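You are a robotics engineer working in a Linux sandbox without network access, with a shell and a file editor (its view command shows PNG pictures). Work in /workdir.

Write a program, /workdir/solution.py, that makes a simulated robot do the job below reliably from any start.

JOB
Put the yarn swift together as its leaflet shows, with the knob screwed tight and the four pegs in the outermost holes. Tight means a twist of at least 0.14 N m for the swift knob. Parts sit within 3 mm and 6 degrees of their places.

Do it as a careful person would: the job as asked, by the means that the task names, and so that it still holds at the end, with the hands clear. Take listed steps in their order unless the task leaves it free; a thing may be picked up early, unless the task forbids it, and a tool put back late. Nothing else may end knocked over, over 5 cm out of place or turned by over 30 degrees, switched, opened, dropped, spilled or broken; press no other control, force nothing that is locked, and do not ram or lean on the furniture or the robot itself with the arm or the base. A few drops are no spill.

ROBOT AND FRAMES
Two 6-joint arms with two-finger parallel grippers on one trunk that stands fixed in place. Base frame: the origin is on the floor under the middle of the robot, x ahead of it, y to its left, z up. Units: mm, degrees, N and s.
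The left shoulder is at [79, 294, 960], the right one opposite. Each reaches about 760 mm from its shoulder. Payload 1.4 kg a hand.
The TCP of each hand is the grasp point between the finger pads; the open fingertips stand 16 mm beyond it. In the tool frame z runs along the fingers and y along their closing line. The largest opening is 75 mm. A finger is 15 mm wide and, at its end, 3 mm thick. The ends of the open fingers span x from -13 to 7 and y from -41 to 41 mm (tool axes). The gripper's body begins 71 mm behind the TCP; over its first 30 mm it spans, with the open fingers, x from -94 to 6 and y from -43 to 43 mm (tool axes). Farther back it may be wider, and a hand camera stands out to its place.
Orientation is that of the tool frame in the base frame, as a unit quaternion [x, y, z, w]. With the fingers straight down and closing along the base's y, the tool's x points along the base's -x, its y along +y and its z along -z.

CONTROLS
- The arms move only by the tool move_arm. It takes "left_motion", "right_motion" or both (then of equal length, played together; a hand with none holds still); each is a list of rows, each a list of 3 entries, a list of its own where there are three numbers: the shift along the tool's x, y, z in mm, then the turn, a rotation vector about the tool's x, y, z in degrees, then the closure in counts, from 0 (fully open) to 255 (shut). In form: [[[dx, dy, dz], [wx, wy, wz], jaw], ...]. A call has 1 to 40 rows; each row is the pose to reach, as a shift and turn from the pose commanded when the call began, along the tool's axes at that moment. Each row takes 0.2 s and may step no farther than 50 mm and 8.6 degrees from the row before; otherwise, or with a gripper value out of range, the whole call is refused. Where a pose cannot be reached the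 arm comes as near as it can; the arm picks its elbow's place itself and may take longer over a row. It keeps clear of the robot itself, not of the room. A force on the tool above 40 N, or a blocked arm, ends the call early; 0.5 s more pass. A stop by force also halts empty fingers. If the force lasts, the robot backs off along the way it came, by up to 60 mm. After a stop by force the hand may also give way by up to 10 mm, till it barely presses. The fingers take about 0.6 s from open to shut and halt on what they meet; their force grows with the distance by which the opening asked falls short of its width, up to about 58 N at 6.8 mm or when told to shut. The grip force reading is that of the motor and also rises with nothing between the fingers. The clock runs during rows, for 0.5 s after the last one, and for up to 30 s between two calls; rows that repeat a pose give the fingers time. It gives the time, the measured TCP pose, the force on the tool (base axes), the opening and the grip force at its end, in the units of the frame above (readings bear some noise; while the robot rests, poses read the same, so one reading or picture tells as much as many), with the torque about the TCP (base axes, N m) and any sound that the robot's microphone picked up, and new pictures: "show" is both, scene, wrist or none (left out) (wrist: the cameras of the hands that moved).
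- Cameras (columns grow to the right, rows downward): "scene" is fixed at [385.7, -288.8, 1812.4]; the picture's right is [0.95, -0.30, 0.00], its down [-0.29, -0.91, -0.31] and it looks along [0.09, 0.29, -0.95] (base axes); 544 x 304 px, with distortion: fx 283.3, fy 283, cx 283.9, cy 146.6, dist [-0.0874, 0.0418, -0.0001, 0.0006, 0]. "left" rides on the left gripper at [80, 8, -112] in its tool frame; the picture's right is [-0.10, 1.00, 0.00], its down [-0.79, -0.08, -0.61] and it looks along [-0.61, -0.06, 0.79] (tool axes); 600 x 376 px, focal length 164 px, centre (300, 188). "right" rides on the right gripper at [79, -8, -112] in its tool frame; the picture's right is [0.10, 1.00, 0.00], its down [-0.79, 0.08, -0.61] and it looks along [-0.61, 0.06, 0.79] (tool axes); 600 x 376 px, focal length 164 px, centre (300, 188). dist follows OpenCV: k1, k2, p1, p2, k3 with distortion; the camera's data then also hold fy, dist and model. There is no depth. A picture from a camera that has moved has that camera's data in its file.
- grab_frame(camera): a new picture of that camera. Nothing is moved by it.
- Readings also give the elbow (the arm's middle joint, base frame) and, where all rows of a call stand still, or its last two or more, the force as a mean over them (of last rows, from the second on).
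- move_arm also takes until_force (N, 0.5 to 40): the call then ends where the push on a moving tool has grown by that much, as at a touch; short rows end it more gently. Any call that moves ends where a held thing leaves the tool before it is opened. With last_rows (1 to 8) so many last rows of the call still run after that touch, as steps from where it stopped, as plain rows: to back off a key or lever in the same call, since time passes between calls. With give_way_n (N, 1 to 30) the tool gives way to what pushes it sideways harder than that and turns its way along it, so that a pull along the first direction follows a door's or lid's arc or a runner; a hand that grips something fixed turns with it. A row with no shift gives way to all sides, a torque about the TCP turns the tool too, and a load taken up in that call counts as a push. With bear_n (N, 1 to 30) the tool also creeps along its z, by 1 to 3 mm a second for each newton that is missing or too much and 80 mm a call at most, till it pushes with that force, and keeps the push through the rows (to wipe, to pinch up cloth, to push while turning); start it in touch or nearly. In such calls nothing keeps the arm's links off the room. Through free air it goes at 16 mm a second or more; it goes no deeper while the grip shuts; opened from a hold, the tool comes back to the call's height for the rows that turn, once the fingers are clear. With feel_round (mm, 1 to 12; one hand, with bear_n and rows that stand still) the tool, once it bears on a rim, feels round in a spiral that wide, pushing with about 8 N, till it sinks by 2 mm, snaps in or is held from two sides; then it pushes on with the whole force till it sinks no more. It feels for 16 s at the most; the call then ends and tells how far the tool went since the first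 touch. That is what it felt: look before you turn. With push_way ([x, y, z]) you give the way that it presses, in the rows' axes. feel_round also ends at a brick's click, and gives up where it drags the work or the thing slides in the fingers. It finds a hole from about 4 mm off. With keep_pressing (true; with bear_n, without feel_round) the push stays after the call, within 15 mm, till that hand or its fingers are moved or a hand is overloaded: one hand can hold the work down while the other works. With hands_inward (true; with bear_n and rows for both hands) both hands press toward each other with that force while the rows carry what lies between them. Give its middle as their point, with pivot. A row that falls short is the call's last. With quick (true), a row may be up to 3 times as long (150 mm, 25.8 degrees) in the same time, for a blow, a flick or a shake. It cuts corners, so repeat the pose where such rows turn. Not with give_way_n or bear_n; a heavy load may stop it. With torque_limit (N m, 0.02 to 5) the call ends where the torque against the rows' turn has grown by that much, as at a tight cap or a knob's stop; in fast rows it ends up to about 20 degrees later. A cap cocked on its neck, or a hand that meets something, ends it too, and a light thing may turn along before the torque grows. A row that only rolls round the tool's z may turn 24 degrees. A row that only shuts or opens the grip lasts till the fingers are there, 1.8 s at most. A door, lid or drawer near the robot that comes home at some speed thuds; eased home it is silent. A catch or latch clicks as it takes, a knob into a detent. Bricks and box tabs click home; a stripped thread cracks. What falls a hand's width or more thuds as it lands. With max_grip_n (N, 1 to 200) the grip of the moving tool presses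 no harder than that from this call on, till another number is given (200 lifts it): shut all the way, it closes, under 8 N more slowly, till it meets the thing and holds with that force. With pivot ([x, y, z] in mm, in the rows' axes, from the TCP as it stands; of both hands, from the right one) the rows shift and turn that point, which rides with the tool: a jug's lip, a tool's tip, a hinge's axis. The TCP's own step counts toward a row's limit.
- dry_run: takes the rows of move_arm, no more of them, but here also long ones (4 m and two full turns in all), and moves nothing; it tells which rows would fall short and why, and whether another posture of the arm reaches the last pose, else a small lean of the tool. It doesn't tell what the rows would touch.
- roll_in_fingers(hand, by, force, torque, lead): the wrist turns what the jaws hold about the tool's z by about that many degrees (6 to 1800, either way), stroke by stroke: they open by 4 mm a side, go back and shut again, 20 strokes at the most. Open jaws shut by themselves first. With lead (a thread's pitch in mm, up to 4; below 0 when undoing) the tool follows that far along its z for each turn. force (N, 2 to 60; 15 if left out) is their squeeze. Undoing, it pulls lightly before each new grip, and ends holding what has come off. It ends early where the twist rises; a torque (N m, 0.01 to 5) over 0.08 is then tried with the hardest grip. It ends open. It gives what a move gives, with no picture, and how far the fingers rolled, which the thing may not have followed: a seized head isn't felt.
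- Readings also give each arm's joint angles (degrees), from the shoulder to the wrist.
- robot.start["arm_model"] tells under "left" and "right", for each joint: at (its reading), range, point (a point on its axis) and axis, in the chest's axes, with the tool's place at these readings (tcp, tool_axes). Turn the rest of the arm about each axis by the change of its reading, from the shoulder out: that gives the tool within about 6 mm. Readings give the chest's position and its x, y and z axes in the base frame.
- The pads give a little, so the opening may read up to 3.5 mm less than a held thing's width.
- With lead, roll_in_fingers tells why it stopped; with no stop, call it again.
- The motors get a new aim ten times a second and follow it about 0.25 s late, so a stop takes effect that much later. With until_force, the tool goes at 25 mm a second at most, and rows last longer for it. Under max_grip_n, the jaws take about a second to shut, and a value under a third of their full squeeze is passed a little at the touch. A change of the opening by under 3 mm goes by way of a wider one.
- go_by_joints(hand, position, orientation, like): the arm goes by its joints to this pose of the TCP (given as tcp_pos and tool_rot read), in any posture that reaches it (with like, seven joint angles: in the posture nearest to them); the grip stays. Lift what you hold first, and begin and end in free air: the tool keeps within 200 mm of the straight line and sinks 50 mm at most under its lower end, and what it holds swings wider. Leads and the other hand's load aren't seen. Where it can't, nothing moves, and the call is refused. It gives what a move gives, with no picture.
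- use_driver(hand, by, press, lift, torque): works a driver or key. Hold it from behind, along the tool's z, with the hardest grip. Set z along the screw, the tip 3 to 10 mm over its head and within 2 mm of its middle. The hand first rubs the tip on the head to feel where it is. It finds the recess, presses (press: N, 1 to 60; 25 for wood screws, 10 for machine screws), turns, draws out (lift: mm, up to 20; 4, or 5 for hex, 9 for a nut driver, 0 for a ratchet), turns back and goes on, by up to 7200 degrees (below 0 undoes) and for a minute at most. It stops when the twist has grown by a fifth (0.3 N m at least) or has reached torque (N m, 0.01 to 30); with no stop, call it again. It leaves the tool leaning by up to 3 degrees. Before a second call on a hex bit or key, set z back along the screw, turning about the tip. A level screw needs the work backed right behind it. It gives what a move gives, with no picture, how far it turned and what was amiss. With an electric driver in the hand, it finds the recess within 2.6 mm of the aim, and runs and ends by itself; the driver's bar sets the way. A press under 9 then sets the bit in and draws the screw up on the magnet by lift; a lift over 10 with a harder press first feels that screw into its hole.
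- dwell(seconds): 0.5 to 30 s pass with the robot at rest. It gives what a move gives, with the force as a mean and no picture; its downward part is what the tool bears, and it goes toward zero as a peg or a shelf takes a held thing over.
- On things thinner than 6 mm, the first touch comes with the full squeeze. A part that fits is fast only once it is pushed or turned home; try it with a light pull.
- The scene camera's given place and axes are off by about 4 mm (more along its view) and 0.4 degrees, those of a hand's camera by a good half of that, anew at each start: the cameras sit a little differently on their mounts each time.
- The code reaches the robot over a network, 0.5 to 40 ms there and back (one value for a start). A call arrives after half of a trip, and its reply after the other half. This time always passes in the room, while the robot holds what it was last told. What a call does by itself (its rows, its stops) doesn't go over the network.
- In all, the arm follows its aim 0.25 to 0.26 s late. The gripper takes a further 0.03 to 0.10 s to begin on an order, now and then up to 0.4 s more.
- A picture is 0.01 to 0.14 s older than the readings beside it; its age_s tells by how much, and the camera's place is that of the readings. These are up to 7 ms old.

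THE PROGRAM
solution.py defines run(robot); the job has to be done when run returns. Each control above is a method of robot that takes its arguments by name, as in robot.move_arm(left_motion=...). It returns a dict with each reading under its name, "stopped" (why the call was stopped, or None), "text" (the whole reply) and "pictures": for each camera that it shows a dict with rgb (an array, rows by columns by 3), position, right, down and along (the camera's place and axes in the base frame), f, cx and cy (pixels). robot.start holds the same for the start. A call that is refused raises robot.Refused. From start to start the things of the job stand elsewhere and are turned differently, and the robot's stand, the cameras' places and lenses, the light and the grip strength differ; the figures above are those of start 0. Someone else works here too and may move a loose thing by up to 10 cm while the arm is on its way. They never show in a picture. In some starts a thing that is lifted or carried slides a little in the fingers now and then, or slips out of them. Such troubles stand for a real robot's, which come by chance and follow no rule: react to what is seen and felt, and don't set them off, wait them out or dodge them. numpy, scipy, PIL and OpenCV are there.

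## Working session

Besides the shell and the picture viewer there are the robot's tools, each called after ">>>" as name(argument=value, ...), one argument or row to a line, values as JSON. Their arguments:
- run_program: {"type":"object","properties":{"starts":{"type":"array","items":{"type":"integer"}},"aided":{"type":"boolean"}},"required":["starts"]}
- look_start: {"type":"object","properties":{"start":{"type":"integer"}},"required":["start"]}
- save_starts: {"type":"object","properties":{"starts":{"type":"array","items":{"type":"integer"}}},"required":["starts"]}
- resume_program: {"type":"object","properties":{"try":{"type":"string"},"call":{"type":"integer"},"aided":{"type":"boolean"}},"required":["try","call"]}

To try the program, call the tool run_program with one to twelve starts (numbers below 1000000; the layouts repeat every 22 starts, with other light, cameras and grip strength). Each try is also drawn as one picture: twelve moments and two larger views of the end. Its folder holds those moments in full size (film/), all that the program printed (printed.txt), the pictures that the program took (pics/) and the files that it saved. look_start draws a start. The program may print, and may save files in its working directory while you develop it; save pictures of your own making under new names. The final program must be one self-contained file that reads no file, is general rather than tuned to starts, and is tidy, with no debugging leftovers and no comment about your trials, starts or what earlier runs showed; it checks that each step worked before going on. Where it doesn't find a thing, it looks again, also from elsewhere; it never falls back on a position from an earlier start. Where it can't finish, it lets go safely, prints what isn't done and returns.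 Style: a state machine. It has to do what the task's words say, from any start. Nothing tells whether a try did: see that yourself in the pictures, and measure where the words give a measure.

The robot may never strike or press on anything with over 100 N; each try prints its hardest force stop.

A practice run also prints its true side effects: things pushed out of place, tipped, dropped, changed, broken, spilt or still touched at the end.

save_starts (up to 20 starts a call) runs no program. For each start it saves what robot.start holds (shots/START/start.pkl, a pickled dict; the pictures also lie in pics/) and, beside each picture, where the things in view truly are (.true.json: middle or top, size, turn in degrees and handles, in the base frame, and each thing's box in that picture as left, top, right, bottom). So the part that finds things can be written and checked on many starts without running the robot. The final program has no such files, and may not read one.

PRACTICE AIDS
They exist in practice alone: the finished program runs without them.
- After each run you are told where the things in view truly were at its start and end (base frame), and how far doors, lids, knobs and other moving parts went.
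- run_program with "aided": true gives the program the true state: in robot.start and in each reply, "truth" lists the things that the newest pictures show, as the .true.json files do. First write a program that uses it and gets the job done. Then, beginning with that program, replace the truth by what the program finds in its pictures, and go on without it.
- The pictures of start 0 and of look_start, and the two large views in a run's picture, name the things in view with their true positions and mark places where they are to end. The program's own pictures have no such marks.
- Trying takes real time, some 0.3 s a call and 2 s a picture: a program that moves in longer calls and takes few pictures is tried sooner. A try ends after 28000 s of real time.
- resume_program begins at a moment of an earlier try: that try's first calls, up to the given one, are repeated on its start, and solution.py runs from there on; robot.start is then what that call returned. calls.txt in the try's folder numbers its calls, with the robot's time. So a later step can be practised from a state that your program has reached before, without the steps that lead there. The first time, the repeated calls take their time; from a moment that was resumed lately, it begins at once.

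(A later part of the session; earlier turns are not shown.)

```bash
cd /workdir && cat src/40_hand.py
```

```text
# ----------------------------------------------------------------------------------------- arms

class Kinematics:
    """The arm as its readings describe it."""

    JOINTS = [0, 1, 3, 4, 5, 6]

    def __init__(self, start, side):
        model, chest = start['arm_model'][side], frame(start['chest axes'], start['chest position'])
        self.at, self.limits, points, axes = (np.array(model[key], float)[self.JOINTS]
                                              for key in ('at', 'range', 'point', 'axis'))
        self.points, self.axes = apply(chest, points), unit(axes @ chest[:3, :3].T)
        self.tool = chest @ frame(model['tool_axes'], model['tcp'])
        self.outward = np.cross(self.axes[1], Z)
        self.wrist = self.points[4] + self.axes[4] * ((self.points[5] - self.points[4]) @ self.axes[4])
        upper, fore = self.flat(np.diff(self.points[1:4], axis=0))
        self.length, self.straight = abs(upper) + abs(fore), self.at[2] + np.angle(fore / upper, True)

    def flat(self, v):
        """Vectors in the plane of the arm, as complex numbers."""
        return v @ self.outward + 1j * v[..., 2]

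    def links(self, q):
        R = rot(self.axes * (q - self.at)[..., None])
        turns = pose(R, self.points - (R @ self.points[..., None])[..., 0])
        return np.stack(list(itertools.accumulate(np.moveaxis(turns, -3, 0), np.matmul)), -3)

    def forward(self, q):
        return self.links(q)[..., -1, :, :] @ self.tool

    def screws(self, q):
        """The joints' axes and the motion of the TCP for a radian of each."""
        links = self.links(q)
        axes = (links[..., :3, :3] @ self.axes[..., None])[..., 0]
        points = (links[..., :3, :3] @ self.points[..., None])[..., 0] + links[..., :3, 3]
        return axes, np.cross(axes, (links[..., -1:, :, :] @ self.tool)[..., :3, 3] - points)

    def inverse(self, T):
        """Joint angles with the elbow up, and the mm of reach left."""
        def angle(a, b, axis):
            return np.degrees(np.arctan2(np.cross(a, b) @ axis, b @ a))

        p, flat = self.points, self.flat
        wrist = apply(T @ inv(self.tool), self.wrist) - p[0]
        turn = wrap(bearing(wrist) - bearing(self.outward))
        back = spin(-Z, turn)
        wrist, R = (back @ wrist[..., None])[..., 0] + p[0], back @ T[..., :3, :3]
        pitch = np.angle(flat(R[..., 2]) / flat(self.tool[:3, 2]))
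        target = flat(wrist - p[1]) - flat(self.wrist - p[3]) * np.exp(1j * pitch)
        upper, fore = flat(p[2] - p[1]), flat(p[3] - p[2])
        a, b, c = abs(upper), abs(fore), abs(target)
        rise = np.angle(target) + np.arccos(np.clip((a * a + c * c - b * b) / (2 * a * c), -1, 1))
        shoulder = np.angle(upper) - rise
        elbow = np.angle(fore) - np.angle(target - a * np.exp(1j * rise)) - shoulder
        R = spin(self.axes[1], np.degrees(pitch)) @ R
        sway = angle(self.tool[:3, 2], R[..., 2], self.axes[4])
        roll = angle(self.tool[:3, 0], (spin(-self.axes[4], sway) @ R)[..., 0], self.axes[5])
        q = self.at + np.stack([turn * self.axes[0, 2], *np.degrees([shoulder, elbow, -pitch - shoulder - elbow]),
                                sway, roll], -1)
        q[..., 5] = wrap(q[..., 5])
        return q, a + b - c


class Calibration:
    """A Kalman filter for the difference between where the tool is read and where it is.

    Each joint has an offset, a scale error, play and a sag under load. The joints' errors also hold
    a shift of the tool that about cancels what the offsets do to its place. The arm's foot and the
    tool are each a little off, and a last term takes up what holds only near the present posture.
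    """

    JOINTS, SHIFT, FOOT, TOOL, LOCAL = slice(27), slice(24, 27), slice(27, 33), slice(33, 39), slice(39, 45)
    SIGMA = np.r_[np.c_[(.5, 1.2, 1.2, 3.5, 3, 3), [.4] * 6, (.2, .1, .1, .1, .1, .1), [.4] * 6].ravel(),
                  4, 4, 4, 6, 6, 4, .6, 1.2, .7, 1, 1, 1, .3, .3, .3, .8, .8, .8, .15, .15, .15]
    MIDDLE = np.array([0, 30, 75, 70, 90, 0])

    def __init__(self, kinematics):
        self.kinematics = kinematics
        spread = np.diag(self.SIGMA)
        spread[self.SHIFT, :24:4] = -np.radians(kinematics.screws(self.MIDDLE)[1].T) * self.SIGMA[:24:4]
        self.prior = spread @ spread.T
        self.x, self.cov = np.zeros(len(self.SIGMA)), self.prior

    def terms(self, q, lag):
        """The error of each joint for a unit of each unknown."""
        axes, motions = self.kinematics.screws(q)
        own = np.stack(np.broadcast_arrays(1., (q - self.MIDDLE) / 57, np.tanh(lag / .2), -motions[..., 2] / 300), -1)
        shifts = np.degrees(inv(np.concatenate([motions, axes], -1))[..., :3, :].swapaxes(-1, -2))
        return np.concatenate([(np.eye(6)[:, :, None] * own[..., None, :, :]).reshape(q.shape + (24,)), shifts], -1)

    def offsets(self, q, lag):
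        return self.terms(q, lag) @ self.x[self.JOINTS]

    def ends(self):
        origin = shift(self.kinematics.points[0])
        return origin @ twist(self.x[self.FOOT]) @ inv(origin), twist(self.x[self.TOOL] + self.x[self.LOCAL])

    def forward(self, true_q):
        foot, tool = self.ends()
        return foot @ self.kinematics.forward(true_q) @ tool

    def reading(self, true_q, lag=0., rounds=4):
        """What the joints read at these true angles, and the mm of reach that the shift uses up there."""
        straight = self.kinematics.straight
        q = np.maximum(true_q - self.x[:24:4], (-360, -360, 45, -360, 20, -360))
        for _ in range(rounds):
            terms = self.terms(q, lag)
            shifted = terms[..., self.SHIFT] @ self.x[self.SHIFT]
            plain, bend = true_q - terms[..., :24] @ self.x[:24], q[..., 2] - straight
            strength, wanted = shifted[..., 2] * bend, plain[..., 2] - straight
            bend = np.maximum((wanted + np.sqrt(np.maximum(wanted ** 2 - 4 * strength, 0))) / 2, 5)
            extra = strength / bend - shifted[..., 2]
            q = plain - shifted - np.multiply.outer(extra, (0, -.5, 1, -.5, 0, 0))
        return q, np.maximum(strength, 0) * np.radians(1) ** 2 * self.kinematics.length / 2

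    def inverse(self, T):
        """True joint angles for world poses, and the room left: mm of reach or degrees to a limit."""
        foot, tool = self.ends()
        q, reach = self.kinematics.inverse(inv(foot) @ T @ inv(tool))
        read, used = self.reading(q, rounds=2)
        low, high = self.kinematics.limits.T
        return q, np.minimum(reach - used, 2 * np.minimum(np.minimum(q, read) - low, high - np.maximum(q, read)).min(-1))

    def rates(self, q, lag):
        """The tool's motion, in its own axes, for each unknown."""
        true_q = q + self.offsets(q, lag)
        T = self.kinematics.forward(true_q)
        axes, motions = self.kinematics.screws(true_q)
        axes, motions = np.vstack([axes, np.zeros((3, 3)), np.eye(3)]), np.radians(motions)
        motions = np.vstack([motions, np.eye(3), np.radians(np.cross(np.eye(3), T[:3, 3] - self.kinematics.points[0]))])
        screws = np.c_[motions @ T[:3, :3], axes @ T[:3, :3]].T
        return np.c_[screws[:, :6] @ self.terms(q, lag), screws[:, 6:], np.eye(6), np.eye(6)]

    def moved(self, degrees):
        fade = np.ones(len(self.x))
        fade[self.LOCAL] = np.exp(-degrees / 25 - .02)
        self.x *= fade
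        self.cov = self.cov * np.outer(fade, fade) + np.diag((1 - fade ** 2 + 2e-5) * self.SIGMA ** 2)

    def learn(self, q, lag, T, cov):
        """Take over a tool pose T, known to within cov, that a fit has made of this filter's own guess."""
        for _ in range(3):
            rates = self.rates(q, lag)
            guess = rates @ self.cov @ rates.T
            gain = self.cov @ rates.T @ inv(guess)
            self.x += gain @ untwist(inv(self.forward(q + self.offsets(q, lag))) @ T)
        self.cov = self.cov - gain @ (guess - cov) @ gain.T


OPEN = 74.9
FINGERTIP = np.array([7., 0., 16.4])
MOUNTS = dict(left=(79.56, 7.84, -111.79, -28.44, -31.37, 91.79), right=(79.49, -7.8, -111.35, -30.58, -27.72, 81.09))
FINGER_OUTLINE = np.array([[11., 20.57, -61.85], [7.42, 23.96, -54.83], [6.63, 7.24, -12.75], [6.93, 1.6, 16.42],
                           [-1.26, -.07, 15.44], [-14.67, -.02, 3.84], [-50.98, 2.07, -39.08]])
FINGER_SECTIONS = [(16, -2, 3), (8, -11, 3.5), (0, -18, 5), (-13, -29, 7.5), (-27, -41, 13), (-40, -52, 18), (-55, -75, 24)]
FINGER = np.vstack([grid(np.linspace(far, 7, 3), (0, thick), (z,)) for z, far, thick in FINGER_SECTIONS])


def on_both_fingers(points, width):
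    return [(points + Y * width / 2) * (1, side, 1) for side in (-1, 1)]


def gripper_balls(width):
    """Centres and radii of balls that stand for the fingers, the body, the wrist and the camera."""
    body = grid(np.linspace(-88, 2, 6), np.linspace(-1, 1, 7) * (37 + width / 4), (-68, -92))
    rest = [(-44, 0, -120, 34), (-44, 0, -166, 38), (82, 0, -114, 24), (50, 0, -122, 10), (25, 0, -128, 10)]
    fingers = np.vstack(on_both_fingers(FINGER, width))
    return np.vstack([np.c_[fingers, np.zeros(len(fingers))], np.c_[body, np.full(len(body), 8)], rest])


class FingerView(View):
    """A picture in which the outline of the open fingers is looked for, in the tool's frame."""

    def edges(self, things, of=None):
        parts = [(points, tangents * side) for side, outline in zip((-1, 1), on_both_fingers(FINGER_OUTLINE, OPEN))
                 for points, tangents in map(Shape.segment, outline, outline[1:])]
        points, tangents = (np.vstack(column) for column in zip(*parts))
        uv, normal, _ = self.facing(points, tangents)
        return dict(point=points, uv=uv, normal=normal, owner=np.zeros(len(uv), int), weight=np.ones(len(uv)),
                    expect=np.tile(X * .6, (len(uv), 1)))


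class Hand:
    """One arm with its gripper and camera, moved in the world frame."""

    FRICTION = np.array([[-.2, -1., -.45, -.35, -.38, -.33], [.25, .62, .35, .33, .48, .33]])
    STIFFNESS = np.array([1400, 1400, 1400, 350, 250, 250])

    def __init__(self, robot, side):
        self.robot, self.side = robot, side
        self.kinematics = Kinematics(robot.start, side)
        self.calibration = Calibration(self.kinematics)
        self.node = Node(np.eye(4))
        self.mount = Node(twist(MOUNTS[side]), None, (2.2, 2.2, 2.2, .25, .25, .25))
        self.finger_views = [FingerView(robot.start['pictures'][side], self.mount)]
        self.command = self.q = self.joints_of(robot.start)
        self.jaw, self.adrift, self.strain = 0, False, np.zeros(6)
        self.load = self.hold = self.origin = None
        self.read(robot.start)

    @property
    def T(self):
        return self.node.T

    @property
    def lag(self):
        return self.command - self.q

    @property
    def true_q(self):
        return self.q + self.calibration.offsets(self.q, self.lag)

    def joints_of(self, reply):
        R = Rotation.from_quat(reply[self.side + '_tool_rot']).as_matrix()
        return self.kinematics.inverse(pose(R, reply[self.side + '_tcp_pos']))[0]

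    def read(self, reply):
        last, self.q = self.q, self.joints_of(reply)
        self.width = reply[self.side + '_width']
        self.force, self.torque = (np.array(reply[self.side + key]) for key in ('_wrist_force', '_torque'))
        self.predict(norm(self.q - last))

    def predict(self, degrees_moved):
        self.calibration.moved(degrees_moved)
        self.node.T = self.calibration.forward(self.true_q)
        rates = self.calibration.rates(self.q, self.lag)
        self.node.cov = rates @ self.calibration.cov @ rates.T

    def unsettle(self):
        """Trust the calibration less."""
        self.calibration.cov = self.calibration.cov + .05 * self.calibration.prior
        self.predict(0.)

    def limbs(self):
        """Sets of points whose hulls hold the arm's links."""
        links, cube = self.kinematics.links(self.true_q), grid(*[(-1, 1)] * 3)
        joints = [apply(link, point) for link, point in zip(links, self.kinematics.points[:5])]
        balls = gripper_balls(OPEN)
        gripper = apply(self.T, (balls[:, None, :3] + (balls[:, None, 3:] + 8) * cube).reshape(-1, 3))
        return [np.vstack([a + 48 * cube, b + 48 * cube]) for a, b in zip(joints, joints[1:])] + [gripper]

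    def measure_mount(self, picture):
        """Find where the camera sits, from the open fingers in its pictures."""
        self.finger_views.append(FingerView(picture, self.mount))
        fingers = [Node(np.eye(4))]
        align(self.finger_views[-1:], fingers, self.mount)
        fit = Fit(self.finger_views, fingers, (3, 2))
        if fit.match(*fingers) > .4:
            fit.keep()
            self.finger_views = None

    def view(self):
        """A new picture from the hand's camera, with the gripper left out."""
        picture = self.robot.grab_frame(camera=self.side)['pictures'][self.side]
        self.predict(0.)
        if self.finger_views and self.width > OPEN - 1:
            self.measure_mount(picture)
        view = View(picture, Node(self.mount.T, self.node))
        for part in (FINGER[:24], FINGER[18:]):
            for finger in on_both_fingers(part, self.width):
                view.hide(apply(self.T, finger))
        slides = max(52, self.width / 2 + 25)
        for block in (((-60, 11), (-slides, slides), (-58, -66)), ((-60, 0), (-47, 47), (-66, -105)),
                      ((-60, -12), (-33, 33), (-95, -170))):
            view.hide(apply(self.T, grid(*block)))
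        return view

    def learn(self):
        self.calibration.learn(self.q, self.lag, self.node.T, self.node.cov)

    def send(self, commands, jaws, **options):
        """Play joint commands, one a row; raises Stopped if the robot stops on the way."""
        rows, last_jaw, way = [], self.jaw, np.vstack([self.command, commands])
        tools, errors = self.kinematics.forward(way), self.calibration.offsets(way, 0.)
        for last, command, jaw, step, change in zip(way, commands, jaws, untwist(inv(tools[:-1]) @ tools[1:]),
                                                    np.diff(errors, axis=0)):
            n = int(max(norm(step[:3]) / 44, norm(step[3:]) / 7.8, abs(change).max() / .9)) + 1
            rows += [(last + (command - last) * k / n, jaw if k == n else last_jaw) for k in range(1, n + 1)]
            last_jaw = jaw
        for first in range(0, len(rows), 40):
            part, jaws = zip(*rows[first:first + 40])
            steps = untwist(inv(self.kinematics.forward(self.command)) @ self.kinematics.forward(np.array(part)))
            motion = [[step[:3].tolist(), step[3:].tolist(), int(jaw)] for step, jaw in zip(steps, jaws)]
            reply = self.robot.move_arm(**{self.side + '_motion': motion}, **options)
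            self.command, self.jaw = part[-1], jaws[-1]
            if reply['stopped']:
                self.command, self.adrift = self.joints_of(reply), True
            self.read(reply)
            if reply['stopped']:
                raise Stopped(f"the {self.side} arm stopped: {reply['stopped']}")

    def lead(self, path):
        """Commands for a path of true joint angles, each ahead by what friction will hold the joint back."""
        weight = WEIGHTS.get(self.load.kind, 0) if self.load else 0
        sags = weight * self.kinematics.screws(path)[1][..., 2] / self.STIFFNESS
        held_back, lags = np.clip(self.lag - self.strain - sags[0], *self.FRICTION * 1.8), []
        for step, sag in zip(np.diff(np.vstack([self.true_q, path]), axis=0), sags):
            change = np.where(step > 0, self.FRICTION[1], self.FRICTION[0]) - held_back
            held_back = held_back + change * np.minimum(abs(step) / np.where(change * step > 0, .3, 1.), 1)
            lags.append(sag + held_back)
        return self.calibration.reading(path, np.array(lags))[0] + lags

    def follow(self, path, jaw=None, push=(0, 0, 0), at=None, **options):
        """Go along a path of true joint angles, with the soft joints strained so as to push with a force (N)."""
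        axes, motions = self.kinematics.screws(path)
        moment = np.zeros(3) if at is None else np.cross(at - self.T[:3, 3], push)
        strain = (motions @ push + axes @ moment) / self.STIFFNESS
        commands, jaws = self.lead(path) + strain, np.broadcast_to(self.jaw if jaw is None else jaw, len(path))
        self.strain = strain[-1]
        self.send([*commands, commands[-1]], [*jaws, jaws[-1]], **options)

    def trace(self, tools, wait=0, **options):
        """Go through poses, one a row, after some rows in which only the fingers move."""
        path = self.calibration.inverse(tools)[0]
        self.follow(np.vstack([np.tile(self.true_q, (wait, 1)), path]), **options)

    def line(self, goal, speed=12., **options):
        """Go straight to a pose, by at most `speed` mm a row."""
        step = untwist(inv(self.T) @ goal)
        shares = eased(max(norm(step[:3]) / speed, norm(step[3:]) / 4), 1)
        path, room = self.calibration.inverse(between(self.T, goal, shares))
        if room[-1] < 1 or room.min() < min(room[0], 1) - 1:
            raise Trouble(f'the {self.side} arm cannot reach that far')
        self.follow(path, **options)

    def grip(self, width, force=200., rows=4):
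        self.send([self.command] * rows, [jaw_for(width)] * rows, max_grip_n=force)

    def anchor(self):
        """After a stop the commanded pose is unknown: name it anew. Only in free air."""
        T = self.kinematics.forward(self.q)
        reply = self.robot.go_by_joints(hand=self.side, position=T[:3, 3].tolist(),
                                        orientation=Rotation.from_matrix(T[:3, :3]).as_quat().tolist())
        self.command, self.adrift = self.q, False
        self.read(reply)


def jaw_for(width):
    return round(float(np.interp(width, (0, 16, 31.2, 46, OPEN), (255, 200, 150, 100, 0))))
```

```bash
cd /workdir && cat src/50_bench.py
```

```text
# ------------------------------------------------------------------------- the bench and its map

ON_PLANE = np.array([1., 1., 0., 0., 0., .4])
FREE = np.array([1., 1., 1., 1., 1., 1.])
Z_TURN = np.array([0., 0., 0., 0., 0., 1.])
FINGER_ROOM = 16.
STAND_FRONT, STAND_TOP = 155., 895.


def grasps(kind):
    """Tool poses in a part's frame that pinch it, and how awkward each is."""
    shape, headings = SHAPES[kind], np.arange(0, 360, 15)
    if shape.boxes:
        offsets = np.array([20, 34, 46, 62, 80, 100])[:4 if shape.length < 300 else None]
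        rolls, lifts = ((-8, 0, 8), (0, 5)) if shape.length < 300 else (np.arange(-21, 22, 3), (0,))
        offset, heading, pitch, roll, lift = grid(np.r_[-offsets, offsets], (0, 180), range(-10, 41, 10), rolls, lifts).T
    elif kind == 'peg':
        offset, heading, pitch, roll, lift = grid((0,), headings, range(10, 66, 5), (0,), (0,)).T
    else:
        offset, heading, pitch, roll, lift = grid((0,), headings, range(-24, 49, 6), (0,), (0, 4)).T
    R = spin(X, roll) @ aim(heading, pitch)
    place = np.outer(offset, X) - R @ (.5, 0, 2 if kind == 'peg' else 9)
    if kind == 'peg':
        place[:, 2] += 88
    else:
        tips = np.vstack(on_both_fingers(FINGER[:6], shape.width + FINGER_ROOM))
        place[:, 2] = 2. + lift - (R @ tips.T)[:, 2].min(1)
    cost = (offset / 45) ** 2 + (roll / 6) ** 2 + lift / 2 + ((pitch - (35 if kind == 'peg' else 22)) / 18) ** 2
    return pose(R, place), cost


class Plan:
    """Which hand takes a part, how, and to which seat."""

    def __init__(self, hand, part, grasp, seat, cost):
        self.hand, self.part, self.grasp, self.seat, self.cost = hand, part, grasp, seat, cost


class Bench:
    """Both hands and what is known of the things before them."""

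    def __init__(self, robot):
        self.robot = robot
        self.hands = [Hand(robot, side) for side in ('left', 'right')]
        self.things, self.view = {}, None

    def match(self, hand, view, *sought):
        """Fit the hand and the things to a picture; `sought` ones may be far off."""
        things = list(self.things.values())
        if np.trace(hand.node.cov[3:, 3:]) > .6:
            align([view], things, hand.node)
        for thing in sought:
            align([view], things, thing)
        return Fit([view], things)

    def age(self, hand):
        """Allow for the little that things may have moved since the last look."""
        for thing in self.things.values():
            if thing is hand.load:
                thing.T, thing.cov = hand.hold, np.zeros((6, 6))
                thing.doubt((.25, .25, 1.5, 0, 0, 0), shift(hand.T[:3, 3]))
                thing.doubt((0, 0, 0, .7, 2, .5), hand.T)
            elif thing.kind == 'lower' and thing.parent:
                thing.doubt((.1, .1, 0, .1, .1, 1))
            elif thing.kind != 'board' and thing.parent is None:
                thing.doubt(ON_PLANE * .15)

    def look(self, hand, part=None, doubt=None):
        """Take a picture and correct everything by it. What doesn't match is sought farther off."""
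        view, sought = hand.view(), []
        self.age(hand)
        fit = self.match(hand, view)
        suspects = [(thing, Z_TURN * 12 if thing.parent else (3, 3, 0, 0, 0, 10)) for thing in fit.things
                    if thing.kind == 'base' or thing.kind == 'lower' and thing.parent is self.things.get('base')]
        for suspect, sigma in suspects + [(part, doubt)] * bool(part):
            riders = [thing for thing in fit.things if suspect in thing.lineage()]
            if fit.match(*riders) < .72 and (suspect is part or fit.shown(*riders) > 20):
                known = suspect.cov
                suspect.doubt(sigma, hand.T if suspect is hand.load else None)
                wider = self.match(hand, view, *sought, suspect)
                if wider.match(*riders) > fit.match(*riders) + .1:
                    fit, sought = wider, sought + [suspect]
                else:
                    suspect.cov = known
        around = [thing for thing in fit.things if thing is not hand.load and (thing is not part or thing.parent)]
        if fit.match(*around) < .65:
            hand.unsettle()
            fit = max(fit, self.match(hand, view, *sought), key=lambda f: f.match(*around))
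        if fit.match(*around) < .5:
            return None
        if hand.load in sought:
            hand.hold = fit.corrected(hand.load)
        fit.keep()
        hand.learn()
        view.node.parent, self.view = copy.copy(hand.node), view
        return fit

    def gaps(self, points, spare=()):
        """How far points are from the table, the robot's stand and, less a margin, from the things."""
        gaps = np.minimum(points[..., 2] - TABLE_TOP, np.maximum(points[..., 0] - STAND_FRONT, points[..., 2] - STAND_TOP))
        for thing in self.things.values():
            if thing not in spare and not any(hand.load is thing for hand in self.hands):
                margin = 0 if thing.kind == 'board' else 2.5
                gaps = np.minimum(gaps, thing.shape.distance(apply(inv(thing.world()), points)) - margin)
        return gaps

    def clearance(self, tools, width, spare=(), load=None):
        """How far the gripper, with a load in it, stays from everything else at these poses."""
        balls = gripper_balls(width)
        if load:
            hull = apply(load.T, load.shape.hull())
            balls = np.vstack([balls, np.c_[hull, np.zeros(len(hull))]])
        return (self.gaps(apply(tools, balls[:, :3]), spare) - balls[:, 3]).min(-1)

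    def best_plan(self, part, seats, lift, extra):
        """The easiest way to take a part to one of the seats, coming from `lift` mm above it."""
        def strain(hand, tools, height):
            room = np.minimum(hand.calibration.inverse(tools)[1], hand.calibration.inverse(above(tools, height))[1] + 1)
            return np.where(room > 4, 14 / np.maximum(room, 4), np.inf)

        holds, awkward = grasps(part.kind)
        opening, best = part.shape.width + FINGER_ROOM, None
        if part.parent is None and self.gaps(apply(above(part.world(), np.array([20, 35])), part.shape.hull()), [part]).min() < -2:
            return None
        for hand in self.hands:
            picks = part.world() @ holds
            cost = awkward + strain(hand, picks, 22)
            usable = np.flatnonzero(cost < np.inf)
            usable = usable[np.argsort(cost[usable])][:400]
            if len(usable):
                gap = self.clearance(picks[usable], opening, [part])
                usable = usable[gap > 1][:120]
            if len(usable) == 0:
                continue
            total = cost[usable, None] + extra + strain(hand, seats @ holds[usable, None], lift)
            for flat in np.argsort(total, None)[:300]:
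                i, k = np.unravel_index(flat, total.shape)
                if total[i, k] >= (best.cost if best else np.inf):
                    break
                if self.clearance(above(seats[k] @ holds[usable[i]], 3), part.shape.width + 12, [part]) > 1:
                    best = Plan(hand, part, holds[usable[i]], k, total[i, k])
        return best

    @staticmethod
    def within_reach(hand, tools):
        """The poses, drawn toward the arm's foot as far as it takes to reach them."""
        for _ in range(5):
            inward = unit((hand.kinematics.points[0] - tools[..., :3, 3]) * (1, 1, 0))
            tools = shift(inward * np.clip(4 - hand.calibration.inverse(tools)[1], 0, 40)[..., None]) @ tools
        return tools

    def climb(self, hand, start, height):
        """True joint angles on the way up from a pose."""
        return hand.calibration.inverse(self.within_reach(hand, above(start, height * np.r_[0, eased(height, 25)])))[0]

    def rise(self, hand, height):
        hand.follow(self.climb(hand, hand.T, height)[1:])

    def travel(self, hand, goal, width=None):
        """Go to a pose through free air, over the things in the way."""
        if hand.adrift:
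            hand.anchor()
        top, best = max(hand.T[2, 3], goal[2, 3]), None
        for level in (0, top, top + 25, top + 50, top + 80, top + 120, top + 160):
            up, down = (self.climb(hand, T, max(level - T[2, 3], 0)) for T in (hand.T, goal))
            ends = hand.calibration.forward(np.array([up[-1], down[-1]]))
            length = max(norm(ends[1, :3, 3] - ends[0, :3, 3]), 5 * abs(down[-1] - up[-1]).max())
            probes = up[-1] + np.outer(np.linspace(0, 1, int(length / 12) + 2), down[-1] - up[-1])
            gap = self.clearance(hand.calibration.forward(probes), max(hand.width, width or 0), load=hand.load).min()
            if best is None or gap > best[0]:
                across = up[-1] + np.outer(eased(length, 36), down[-1] - up[-1])
                best = gap, np.vstack([up[1:] if level > hand.T[2, 3] else up[:0], across,
                                       down[-2::-1] if level > goal[2, 3] else down[:0]])
            if gap > 15:
                break
        if best[0] < 3:
            raise Trouble(f'there is no free way for the {hand.side} hand')
        hand.follow(best[1], None if width is None else jaw_for(width))
```

```bash
cd /workdir && cat src/60_find.py
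```

```text
# -------------------------------------------------------------------------------------- finding

BARS, DISCS = ('lower', 'upper', 'rack', 'base', 'foot'), ('spacer', 'knob', 'washer')
PEGS = ('peg1', 'peg2', 'peg3', 'peg4')
CELL = 4.
PLAN_X, PLAN_Y = np.arange(240, 841, CELL), np.arange(-720, 621, CELL)
PLAN = grid(PLAN_X, PLAN_Y)
LIGHT_WOOD, DARK_WOOD = (.25, .6, .03), (-.33, .73, -.04)
TINT_BESIDE_BOARD = dict(lower=LIGHT_WOOD, upper=LIGHT_WOOD, rack=LIGHT_WOOD, base=DARK_WOOD, foot=DARK_WOOD,
                         washer=DARK_WOOD, peg=DARK_WOOD, spacer=(.48, .33, 0), knob=(-.8, .21, -.03))


def on_plan(height):
    return np.c_[PLAN, np.full(len(PLAN), height)]


def blobs(likeness, weight, length, width, yaws, rim=14):
    """The best places for a bar or disc in a plan of the bench: score, x, y and yaw."""
    weight, likeness = (a.reshape(len(PLAN_X), -1).astype(np.float32) for a in (weight, likeness))
    reach = int((np.hypot(length, width) / 2 + rim) / CELL) + 2
    offsets = grid(*[np.arange(-reach, reach + 1) * CELL] * 2)
    scores = []
    for yaw in yaws:
        local = offsets @ spin(Z, yaw)[:2, :2]
        out = (abs(local) - (length / 2, width / 2)).max(1) if length > width else norm(local, axis=1) - width / 2
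        means = []
        for zone, least in ((out < -2, .55), ((out > 3) & (out < 3 + rim), .3)):
            kernel = (zone / zone.sum()).reshape(2 * reach + 1, -1).astype(np.float32)
            seen, found = (cv2.filter2D(a, -1, kernel, borderType=cv2.BORDER_CONSTANT) for a in (weight, weight * likeness))
            means.append(found / np.maximum(seen, least))
        scores.append(means[0] - means[1])
    score, yaw = np.max(scores, 0).ravel(), np.array(yaws)[np.argmax(scores, 0).ravel()]
    peaks = []
    while len(peaks) < 4 and score.max() > .15:
        i = score.argmax()
        peaks.append((score[i], *PLAN[i], yaw[i]))
        local = (PLAN - PLAN[i]) @ spin(Z, yaw[i])[:2, :2]
        score[(abs(local) < (length * .7, width)).all(1)] = 0
    return peaks


class Finder(Bench):
    """Finds the things in the pictures, without knowing where they are."""

    def __init__(self, robot):
        super().__init__(robot)
        picture = robot.start['pictures']['scene']
        self.given_camera = frame([picture[axis] for axis in ('right', 'down', 'along')], picture['position'])
        self.scene_camera, self.astray = Node(self.given_camera), {}

    def scene(self):
        """A new picture from the fixed camera, with the robot's arms left out."""
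        view = View(self.robot.grab_frame(camera='scene')['pictures']['scene'], self.scene_camera)
        for hand in self.hands:
            for points in hand.limbs():
                view.hide(points)
        return view

    def find_board(self, views):
        """Place the board, and the fixed camera by it; gives the share of its edges that were seen."""
        self.scene_camera.put(self.given_camera, None, 0)
        blue, weight = np.zeros((2, len(PLAN)))
        for view in views:
            uv = view.project(on_plan(BOARD_TOP))[0]
            bright, red, green = tints(view.soft)[view.pixels(uv)].T
            blue += view.shows(uv) & (bright > 4.1) & (red < -.02) & (abs(green) < .11)
            weight += view.shows(uv)
        peaks = blobs(blue / np.maximum(weight, 1), weight > 0, *2 * BOARD_HALF, np.arange(-110, -69, 2), 30)
        if not peaks or peaks[0][0] < .35:
            return 0
        _, x, y, yaw = peaks[0]
        board = self.things['board'] = Node(pose(spin(Z, yaw), (x, y, BOARD_TOP)), None, (12, 6, 0, 0, 0, 1.5), 'board')
        self.scene_camera.doubt((1, 1, 8, .1, .1, 0))
        for node in (board, self.scene_camera):
            align(views, [board], node)
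        fit = Fit(views, [board])
        fit.keep()
        board.cov, self.scene_camera.cov = np.zeros((6, 6)), np.diag([4, 4, 9, .04, .04, .04])
        return fit.match(board)

    def candidates(self, kind, views, others):
        """Places where something of the part's colour and size lies."""
        shape, board = SHAPES[kind], self.things['board']
        points = on_plan(BOARD_TOP + min(shape.height, 20) / 2)
        over_board = (abs(apply(inv(board.T), points)[:, :2]) < BOARD_HALF).all(1)
        likeness, weight, clear = np.zeros((3, len(points)))
        for view in views:
            uv, seen = view.project(points)
            free = view.shows(uv, [apply(thing.world(), thing.shape.hull()) for thing in others if thing is not board])
            tint = tints(view.soft)[view.pixels(uv)]
            if (free & over_board).sum() > 500:
                unlike = (tint - np.median(tint[free & over_board], 0) - TINT_BESIDE_BOARD[kind]) / (.24, .2, .1)
                sharpness = free * view.f * (view.node.world()[2, 3] - BOARD_TOP) / (seen ** 2).sum(1)
                likeness += sharpness * np.exp(-(unlike ** 2).sum(1) / 2)
                weight += sharpness
        usable = (weight > .05) & (over_board | (TINT_BESIDE_BOARD[kind] is not LIGHT_WOOD))
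        return blobs(likeness / (weight + 1e-6), usable, shape.length, shape.width,
                     np.arange(-90, 90, 3) if shape.boxes else [0])

    def rests(self, kind, x, y, yaw):
        """Ways in which a part may lie near a place, on the board, on the table or leaning on the board's edge."""
        shape, board, flat = SHAPES[kind], self.things['board'].T, spin(Z, yaw)
        local = apply(inv(board), np.array([x, y, 0]))[:2]
        edge = np.argmax(abs(local) - BOARD_HALF)
        outward, beyond = board[:3, edge] * np.sign(local[edge]), abs(local[edge]) - BOARD_HALF[edge]
        reach = abs(outward @ flat[:, :2]) @ (shape.length, shape.width) / 2 if shape.boxes else shape.width / 2
        half, step = shape.height / 2, BOARD_TOP - TABLE_TOP - 1
        tilts = np.geomspace(np.radians(47), np.arcsin(step / 2 / reach), 30)
        overhangs = step / np.tan(tilts) - reach * np.cos(tilts) + half * np.sin(tilts)
        ways, along = {}, 8 if shape.boxes else 3
        for change in (0, -4, 4):
            centre = np.array([x, y, 0]) + outward * change
            if beyond + change < 1:
                ways.setdefault('board', (pose(flat, centre + Z * BOARD_TOP), (along, 3, 0, 0, 0, 1.5)))
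            elif beyond + change > reach:
                ways.setdefault('table', (pose(flat, centre + Z * (TABLE_TOP + 1)), (along, 3, 1, 0, 0, 1.5)))
            else:
                tilt = np.interp(beyond + change, overhangs, tilts)
                R = spin(np.cross(Z, outward), np.degrees(tilt)) @ flat
                centre[2] = TABLE_TOP + 1 + reach * np.sin(tilt) + half * np.cos(tilt)
                ways[change] = pose(R, centre - R[:, 2] * half), (along, 2.5, 1.5, 5, 1.5 if shape.boxes else 5, 1.5)
        return [Node(T, None, sigma, kind) for T, sigma in ways.values()]

    def settle(self, part, views, others):
        """Fit a guessed part to the pictures; gives the share of its edges that they bear out."""
        align(views, others + [part], part)
        fit = Fit(views, others + [part], (3, 2), part)
        fit.keep()
        return fit.match(part) * min(fit.shown(part) / 3, 1)

    def find(self, name, views, least=1.05):
        """Look for a part all over the bench; tells whether it was found."""
        kind, part = name.rstrip('1234'), self.things.get(name) or self.astray.get(name)
        others = [thing for thing in self.things.values() if part not in thing.lineage()]
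        best, most = None, least
        for score, x, y, yaw in self.candidates(kind, views, others):
            far = part is not None and norm(part.world()[:2, 3] - (x, y)) > 150
            for guess in self.rests(kind, x, y, yaw) if score + .9 > most else ():
                merit = score + self.settle(guess, views, others) - .15 * far
                if merit > most:
                    best, most = guess, merit
        if best is None:
            return False
        if part is None:
            part = best
        elif best.shape.boxes and best.T[:3, 0] @ part.world()[:3, 0] < 0:
            best.T = best.T @ pose(spin(Z, 180))
        part.T, part.cov, part.parent = best.T, best.cov * 4, None
        self.things[name] = self.astray.pop(name, part)
        if kind == 'rack':
            for peg, x in zip(PEGS, (75, 25, -25, -75)):
                self.things.setdefault(peg, Node(shift((x, 0, 4)), part, (.3, .3, 0, .7, .7, 0), 'peg'))
        return True

    def tell_apart(self, views, *names):
        """Swap two bars of one size if their notches suit the pictures better that way."""
        def evidence():
            fit = Fit(views, list(self.things.values()), (2,), a, b)
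            return fit.shown(a, b) * (fit.match(a, b) - .6)

        a, b = (self.things[name] for name in names)
        before = evidence()
        a.T, a.cov, b.T, b.cov = b.T, b.cov, a.T, a.cov
        if evidence() < before:
            a.T, a.cov, b.T, b.cov = b.T, b.cov, a.T, a.cov

    def park(self, hand):
        """Draw a hand back; the left one no farther out than the board goes, as the room may end there."""
        end = self.things['board'].T[1, 3] + BOARD_HALF[0] if self.things else 0
        rest = pose(aim(0, 8), (285, np.clip(end, 280, 440), 970)) if hand.side == 'left' else pose(aim(-25, 8), (250, -490, 970))
        if norm(hand.T[:3, 3] - rest[:3, 3]) > 40:
            self.travel(hand, rest)

    def survey(self):
        """Find all things and calibrate both arms by them."""
        self.things, views = {}, [self.scene()]
        self.find_board(views)
        for hand in self.hands:
            self.park(hand)
        views.append(self.scene())
        if self.find_board(views) < .4:
            raise Trouble('the parts board is not to be seen')
        for name in BARS[:2]:
            if self.find(name, views, .75):
                self.things[name].doubt(ON_PLANE * 4)
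        for hand in self.hands:
            seen = list(itertools.islice(self.overlook(hand), 2))
            if len(seen) < 2:
                raise Trouble(f'the {hand.side} camera does not make out the board')
            views += seen
        self.things = dict(board=self.things['board'])
        for name in BARS + DISCS:
            if not self.find(name, views):
                self.search(name)
        self.tell_apart(views, 'lower', 'upper')
        self.tell_apart(views, 'base', 'foot')
        Fit(views, list(self.things.values()), (3, 2)).keep()

    def make_room(self, hand):
        for other in self.hands:
            if other is not hand:
                self.park(other)

    def overlook(self, hand):
        """Yields pictures from high above the hand's half of the board."""
        side, (x, y) = 1 if hand.side == 'left' else -1, self.things['board'].T[:2, 3]
        self.make_room(hand)
        for heading, pitch, ahead, aside, height in ((20, 0, -110, 290, 970), (55, 20, -90, 190, 945),
                                                     (0, 10, -160, 200, 990), (35, -10, -40, 260, 950)):
            tool = pose(aim(-side * heading, pitch), (x + ahead, y * .7 + side * aside, height))
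            self.travel(hand, self.within_reach(hand, tool), OPEN)
            if self.look(hand):
                yield self.view

    def search(self, name):
        """Look for a part in new pictures, from more and more places, the nearest first."""
        if name in self.things and not any(thing.parent is self.things[name] for thing in self.things.values()):
            self.astray[name] = self.things.pop(name)
        last = self.things.get(name) or self.astray.get(name)
        views = []
        for hand in self.hands if last and last.world()[1, 3] > 0 else self.hands[::-1]:
            for view in self.overlook(hand):
                views.append(view)
                if len(views) > 1 and self.find(name, views + [self.scene()]):
                    return
        raise Trouble(f'the {name} is not to be found')
```

```bash
cd /workdir && cat src/70_skills.py
```

```text
# --------------------------------------------------------------------------------------- skills

SLIDE = np.array([3., .3, 3., 1., 4., 1.])
STRIDE = 20


class Lost(Trouble):
    """A part is not where it was thought to be."""

    def __init__(self, part):
        super().__init__(f'the {part.kind} is not where it was')
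        self.part = part


class Worker(Finder):
    """What the hands can do with the parts."""

    def sight(self, hand, part, doubt=SLIDE):
        """Look at a part that should be in view."""
        for width in (1, 2.5):
            fit = self.look(hand, part, np.multiply(doubt, width))
            if fit and fit.match(part) > .37:
                return
        raise Lost(part)

    def pick(self, plan):
        """Close in on a part, looking on the way, and pinch it."""
        hand, part = plan.hand, plan.part
        first, clear = part.world(), part.shape.height - plan.grasp[2, 3] + 24

        def grasp(height=0.):
            return self.within_reach(hand, above(part.world() @ plan.grasp, height))

        self.make_room(hand)
        self.travel(hand, grasp(clear + 22), part.shape.width + FINGER_ROOM)
        for height in (clear, 0, 0, 0):
            self.sight(hand, part, ON_PLANE * 5)
            if norm(part.world()[:3, 3] - first[:3, 3]) > 6:
                raise Trouble(f'the {part.kind} lies elsewhere')
            miss = hand.T[:3, 3] - grasp()[:3, 3]
            if norm(miss[:2]) < 2 and -2 < miss[2] < 1.2:
                break
            hand.line(grasp(height), 8)
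        hand.grip(0, rows=6)
        if not -4 < hand.width - part.shape.width < 6:
            raise Lost(part)
        part.doubt(ON_PLANE * 1.5)
        self.sight(hand, part, FREE * 2)
        hand.origin = part.world()
        part.put(part.world(), hand.node, 0)
        rolled = np.degrees(np.arcsin(plan.grasp[2, 1])) * np.sign(plan.grasp[1, 1])
        hand.load, hand.hold = part, about(apply(part.T, Z * 9), spin(part.T[:3, 0], rolled / 2)) @ part.T

    def let_go(self, hand, parent=None):
        part = hand.load
        hand.grip(part.shape.width + 12)
        part.put(part.world(), parent, FREE * 1.5)
        hand.load = None
        self.rise(hand, part.world()[2, 3] + part.shape.height + 34 - hand.T[2, 3])

    def put_back(self, hand):
        """Set the held part down where it was taken from."""
        part = hand.load
        if norm(part.world()[:2, 3] - hand.origin[:2, 3]) > 15:
            self.rise(hand, max(BOARD_TOP + BOLT_TIP + 12 - part.world()[2, 3], 10))
            self.travel(hand, self.within_reach(hand, above(hand.origin, 30) @ inv(part.T)))
        hand.line(above(hand.origin, -1) @ inv(part.T), 4)
        self.let_go(hand)

    def back_off(self, hand):
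        """Open the fingers and lift them from among the things."""
        if hand.adrift or self.clearance(hand.T, hand.width) < 15:
            hand.grip(min(hand.width + 12, OPEN))
            self.rise(hand, 60)

    def miss(self, hand, seat):
        """Where the held part is, seen from its seat."""
        return untwist(inv(seat()) @ hand.load.world())

    def hover(self, hand, seat, height, offset=1.3, turn=3.):
        """Bring the held part to just above a height over its seat, to within an offset and a turn."""
        part = hand.load
        for margin in (9, 5, 4, 4, 4):
            self.sight(hand, part)
            miss = self.miss(hand, seat)
            if norm(miss[:2]) < offset and abs(miss[5]) < turn and miss[2] < height + 11:
                break
            hand.line(above(seat(), height + margin) @ inv(part.T), 4)

    def approach(self, hand, seat, mouth):
        """Carry the held part over its seat; it meets bolt or hole `mouth` mm above that."""
        if norm(self.miss(hand, seat)[:2]) > 15:
            self.rise(hand, 25)
            self.travel(hand, self.within_reach(hand, above(seat(), mouth + 22) @ inv(hand.load.T)))
        else:
            self.rise(hand, max(mouth + 6 - self.miss(hand, seat)[2], 4))
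        self.hover(hand, seat, mouth)

    def rub(self, hand, seat, height, *radii):
        """Press the held part on the mouth of its fit and lead it round in one turn of a spiral."""
        shares = np.arange(1, 15) / 14
        round_trip = shift(spin(Z, shares * 360)[:, :, 0] * np.interp(shares, (0, 1), radii)[:, None])
        hand.trace(round_trip @ above(seat(), height) @ inv(hand.load.T), push=-6 * Z, at=seat()[:3, 3])

    def thread(self, hand, seat, mouth):
        """Get the hole of the held part over the bolt."""
        def is_on():
            miss = self.miss(hand, seat)
            return miss[2] < mouth - 4 and norm(miss[:2]) < 7

        for _ in range(3):
            if is_on():
                return
            self.approach(hand, seat, mouth)
            hand.line(above(seat(), mouth - 7) @ inv(hand.load.T), 3)
            for radii in ((1, 3), (3, 4.5), (4.5, 6)):
                if not is_on():
                    self.rub(hand, seat, mouth - 3, *radii)
        if not is_on():
            raise Trouble(f'the {hand.load.kind} does not go on the bolt')

    def bed(self, hand, seat):
        """Slide the held part down the bolt. Where it sticks, sweep it to and fro with a light touch."""
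        part, waves = hand.load, np.sin(np.outer(np.linspace(0, 2 * np.pi, 19)[1:], (2, 2, 0, 0, 0, 1)))
        if part.kind in ('foot', 'upper') and self.miss(hand, seat)[2] > 14:
            hand.line(above(seat(), 16) @ inv(part.T), 5)
            self.hover(hand, seat, 9, 4, .6)
        for size in (2.5, 3.5, 4.5, 0):
            hand.line(above(seat(), -3) @ inv(part.T), 4)
            self.sight(hand, part)
            height = self.miss(hand, seat)[2]
            if height < 2.5 or not size:
                return
            sweep = twist(waves * ((size, 0, 0, 0, 0, 2) if height > 14 else (0, size, 0, 0, 0, .7)))
            hand.trace(above(seat(), height - 4) @ sweep @ inv(part.T))

    def catch_thread(self, hand, mouth):
        """Set the held knob on the bolt and turn it till a light pull no longer lifts it."""
        knob = hand.load
        first, last = self.stroke(hand, inv(knob.T))

        def seat(yaw=first):
            return self.on_bolt(BOLT_TIP - mouth, yaw)

        for _ in range(3):
            self.approach(hand, seat, mouth)
            hand.line(above(seat(), mouth - 5) @ inv(knob.T), 3)
            for radii in ((1, 3), (3, 1)):
                self.rub(hand, seat, mouth - 3, *radii)
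            sweep = min(first - last, 100)
            turn = above(seat(first - sweep * eased(sweep, 8)), mouth - 4) @ inv(knob.T)
            hand.trace(turn, push=-4 * Z)
            hand.line(above(turn[-1], 2), 3, push=3 * Z)
            self.sight(hand, knob)
            if self.miss(hand, seat)[2] < mouth - 1:
                hand.line(above(turn[-1], 1), 3)
                return
        raise Trouble('the knob does not catch the thread')

    def plug(self, hand, seat, arm):
        """Sweep the held peg's pin over the hole till it drops in. The arm rocks at the lightest push."""
        peg, sweep = hand.load, 3.5 * np.sin(np.linspace(0, 2 * np.pi, 13)[1:])

        def depth():
            known = arm.cov
            arm.doubt((0, 0, 0, 0, 1, 0))
            self.sight(hand, arm, (0, 0, 0, 0, 2, 0))
            miss = self.miss(hand, seat)
            arm.T, arm.cov = upright(arm.T), known
            return miss[2] if norm(miss[:2]) < 4 else np.inf

        for _ in range(3):
            self.approach(hand, seat, PIN)
            hand.line(above(seat(), 9) @ inv(peg.T), 3)
            for aside in (0, 1.5, -1.5):
                along, across = arm.world()[:3, :2].T
                hand.trace(shift(np.outer(sweep, along) + aside * across) @ above(seat(), 9) @ inv(peg.T))
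                if depth() < 11.5:
                    hand.line(seat() @ inv(peg.T), 3)
                    if depth() < 6:
                        return
                    break
        raise Trouble('the peg does not go into its hole')

    def pull(self, part):
        """Hook the shut fingers behind a bar that lies far off and draw it nearer; tells whether that could be done."""
        T, best, ways = part.world(), None, np.arange(0, 130, STRIDE)
        inward = T[:3, 1] * -np.sign(T[0, 1])

        def stride(start, offset):
            """The bar's pose after one more stride: off its middle, the hook also turns it."""
            turn = np.degrees(STRIDE / part.shape.length) * np.tanh(offset / 30) * np.cross(T[:3, 0], inward)[2] * 1.3
            return shift(inward * STRIDE) @ about(apply(start, X * offset), spin(Z, turn)) @ start

        def free(at):
            return self.gaps(apply(above(at, np.array([8, 45])), part.shape.hull()), [part]).min() > 3

        offset, heading, pitch, roll = grid(range(-200, 201, 20), range(-30, 31, 15), range(30, 56, 5), (-90, 0, 90)).T
        R = aim(bearing(-inward) + heading, pitch) @ spin(Z, roll)
        behind = part.shape.width / 2 + 5 + 15 * np.tan(np.radians(pitch + 8))
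        starts = pose(R, T[:3, 3] + np.outer(offset, T[:3, 0]) - np.outer(behind, inward) + Z * 3.5 - R @ (2, 0, 16))
        for hand in self.hands:
            room = np.minimum(hand.calibration.inverse(starts)[1], hand.calibration.inverse(above(starts, 22))[1])
            cost = np.where(room > 4, 14 / np.maximum(room, 4) + abs(offset) / 30 + pitch / 12, np.inf)
            for i in np.argsort(cost):
                if cost[i] - ways[-1] / 15 >= (best[0] if best else np.inf):
                    break
                if self.clearance(starts[i], 0) > -2.5 and free(stride(T, offset[i])):
                    clear = self.clearance(above(shift(np.outer(ways + 6, inward)) @ starts[i], 3), 0, [part]) > 2
                    way = ways[np.cumprod(clear) > 0].max(initial=0)
                    if way and (best is None or cost[i] - way / 15 < best[0]):
                        best = cost[i] - way / 15, hand, starts[i], offset[i], way
        if best is None:
            return False
        _, hand, start, offset, way = best
        self.make_room(hand)
        self.travel(hand, self.within_reach(hand, above(start, 40)), 0)
        for height in (20, 0, 0, 0):
            self.sight(hand, part, ON_PLANE * 5)
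            if norm(part.world()[:3, 3] - T[:3, 3]) > 6:
                raise Trouble(f'the {part.kind} lies elsewhere')
            if hand.T[2, 3] < start[2, 3] + 1.5:
                break
            hand.line(above(start, height), 8)
        gone = 0
        while gone < way and free(stride(part.world(), offset)):
            gone += STRIDE
            hand.line(shift(inward * (gone + 5) - Z * 2) @ start, 7, push=inward * 2 - Z * 3)
            part.put(stride(part.world(), offset), None, (3, 1, 0, 0, 0, 0))
            part.doubt((0, 5, 0, 0, 0, 2.5), part.world() @ shift(X * offset))
            self.look(hand, part, ON_PLANE * 6)
        hand.line(self.within_reach(hand, shift(inward * (gone - 6) + Z * 25) @ start))
        self.sight(hand, part, (6, 20, 0, 0, 0, 5))
        return True

    def turn_arms(self, angle):
        """Straddle a spoke with the fingers and lead it round the bolt."""
        lower, best = self.things['lower'], None
        turning = [thing for thing in self.things.values() if lower in thing.lineage()]
        spokes = [0, 180] + [90, 270] * (self.things['upper'] in turning)
        spoke, radius, heading, pitch = grid(spokes, (80, 110, 140), (0, 180), range(-10, 41, 10)).T
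        R = aim(heading, pitch)
        holds = pose(spin(Z, spoke)) @ pose(R, np.outer(radius, X) + Z * 6 - R @ (2, 0, 16))
        for share in (1, 2, 3, 4):
            arc = lower.world() @ pose(spin(Z, np.linspace(0, angle / share, 7)))[:, None] @ holds
            for hand in self.hands:
                room = np.minimum(hand.calibration.inverse(arc)[1].min(0),
                                  hand.calibration.inverse(above(arc[[0, -1]], 25))[1].min(0))
                cost = np.where(room > 6, 40 / np.maximum(room, 6) + abs(pitch - 15) / 30 - radius / 100, np.inf)
                for i in np.argsort(cost):
                    if cost[i] >= (best[0] if best else np.inf):
                        break
                    if self.clearance(arc[0, i], 46) > 1 and self.clearance(arc[:, i], 46, turning).min() > 4:
                        best = cost[i], hand, holds[i]
            if best:
                break
        else:
            raise Trouble('no hand can turn the arms')
        _, hand, hold = best
        self.make_room(hand)
        self.travel(hand, self.within_reach(hand, above(lower.world() @ hold, 40)), 46)
        for height in (18, 0):
            self.sight(hand, lower, Z_TURN * 4)
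            hand.line(above(lower.world() @ hold, height), 8)
        hand.grip(33)
        arc = lower.world() @ pose(spin(Z, angle / share * eased(abs(angle / share), 5)))
        hand.trace(arc @ hold)
        lower.T = lower.T @ pose(spin(Z, angle / share))
        lower.doubt(Z_TURN * 2)
        self.things['base'].doubt(ON_PLANE * 2)
        hand.grip(42)
        self.rise(hand, 35)
        self.sight(hand, lower, Z_TURN * 8)

    def on_bolt(self, height, yaw=0.):
        return shift(self.things['base'].world()[:3, 3] + Z * height) @ pose(spin(Z, yaw))

    def stroke(self, hand, hold):
        """The first and last yaw of the widest clockwise turn of the knob that a hand can follow."""
        yaws = bearing(self.on_bolt(0)[:3, 3] - hand.kinematics.points[0]) - bearing(-hold[:3, 0]) + np.arange(-90, 91, 4)
        tools = self.on_bolt(72, yaws) @ hold
        room = np.minimum(hand.calibration.inverse(tools)[1], hand.calibration.inverse(above(tools, 20))[1] + 4)
        blocked = np.flatnonzero(np.r_[1, (room < 10) | (self.clearance(tools, 44, [self.things['knob']]) < 1), 1])
        i = np.argmax(np.diff(blocked))
        return yaws[max(blocked[i + 1] - 2, 0)], yaws[blocked[i]]

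    def tighten(self):
        """Screw the knob down, stroke by stroke, till it takes more than the twist that is asked."""
        knob, base = self.things['knob'], self.things['base']

        def merit(option):
            _, hold, first, last = option
            return min(first - last, 160) - 60 * abs(hold[2, 0] + .25)

        holds = above(grasps('knob')[0][:26:2], 2)
        hand, hold, first, last = max(((hand, hold, *self.stroke(hand, hold)) for hand in self.hands for hold in holds),
                                      key=merit)
        if first - last < 24:
            raise Trouble('no hand can turn the knob')

        def tools(start, end, rate=7.5):
            return self.on_bolt(knob.T[2, 3], np.linspace(start, end, int(abs(end - start) / rate) + 2)[1:]) @ hold

        self.make_room(hand)
        self.travel(hand, self.within_reach(hand, self.on_bolt(knob.T[2, 3] + 35, first) @ hold), 46)
        yaw, snug, idle = first, False, [.06]
        for _ in range(int(3200 / (first - last)) + 6):
            base.doubt((1, 1, 0, 0, 0, 6 if snug else 2))
            self.sight(hand, knob, FREE * 2)
            hand.line(self.on_bolt(knob.T[2, 3], yaw) @ hold, 6)
            hand.grip(0, 20 if snug else 13, rows=3)
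            if abs(hand.width - knob.shape.width) > 4:
                raise Trouble('the fingers did not meet the knob')
            for end in [yaw - 10] if snug else np.linspace(first, last, int((first - last) / 46) + 2)[1:]:
                hand.trace(tools(yaw, end, 3 if snug else 7.5), push=-3.5 * Z)
                knob.T[2, 3] = max(knob.T[2, 3] - (yaw - end) / 360, 72.5)
                yaw, twist = end, hand.torque[2] - np.median(idle)
                if twist > .08:
                    break
                idle.append(hand.torque[2])
            if snug and twist > .15:
                hand.trace(tools(yaw, yaw), 2, jaw=jaw_for(46))
                self.rise(hand, 35)
                return
            snug = twist > .08
            back = (first + last) / 2 + 5 if snug else first
            hand.trace(tools(yaw, back), 3, jaw=jaw_for(46))
            yaw = back
            knob.doubt((0, 0, .3, 0, 0, 0))
        raise Trouble('the knob does not get tight')
```

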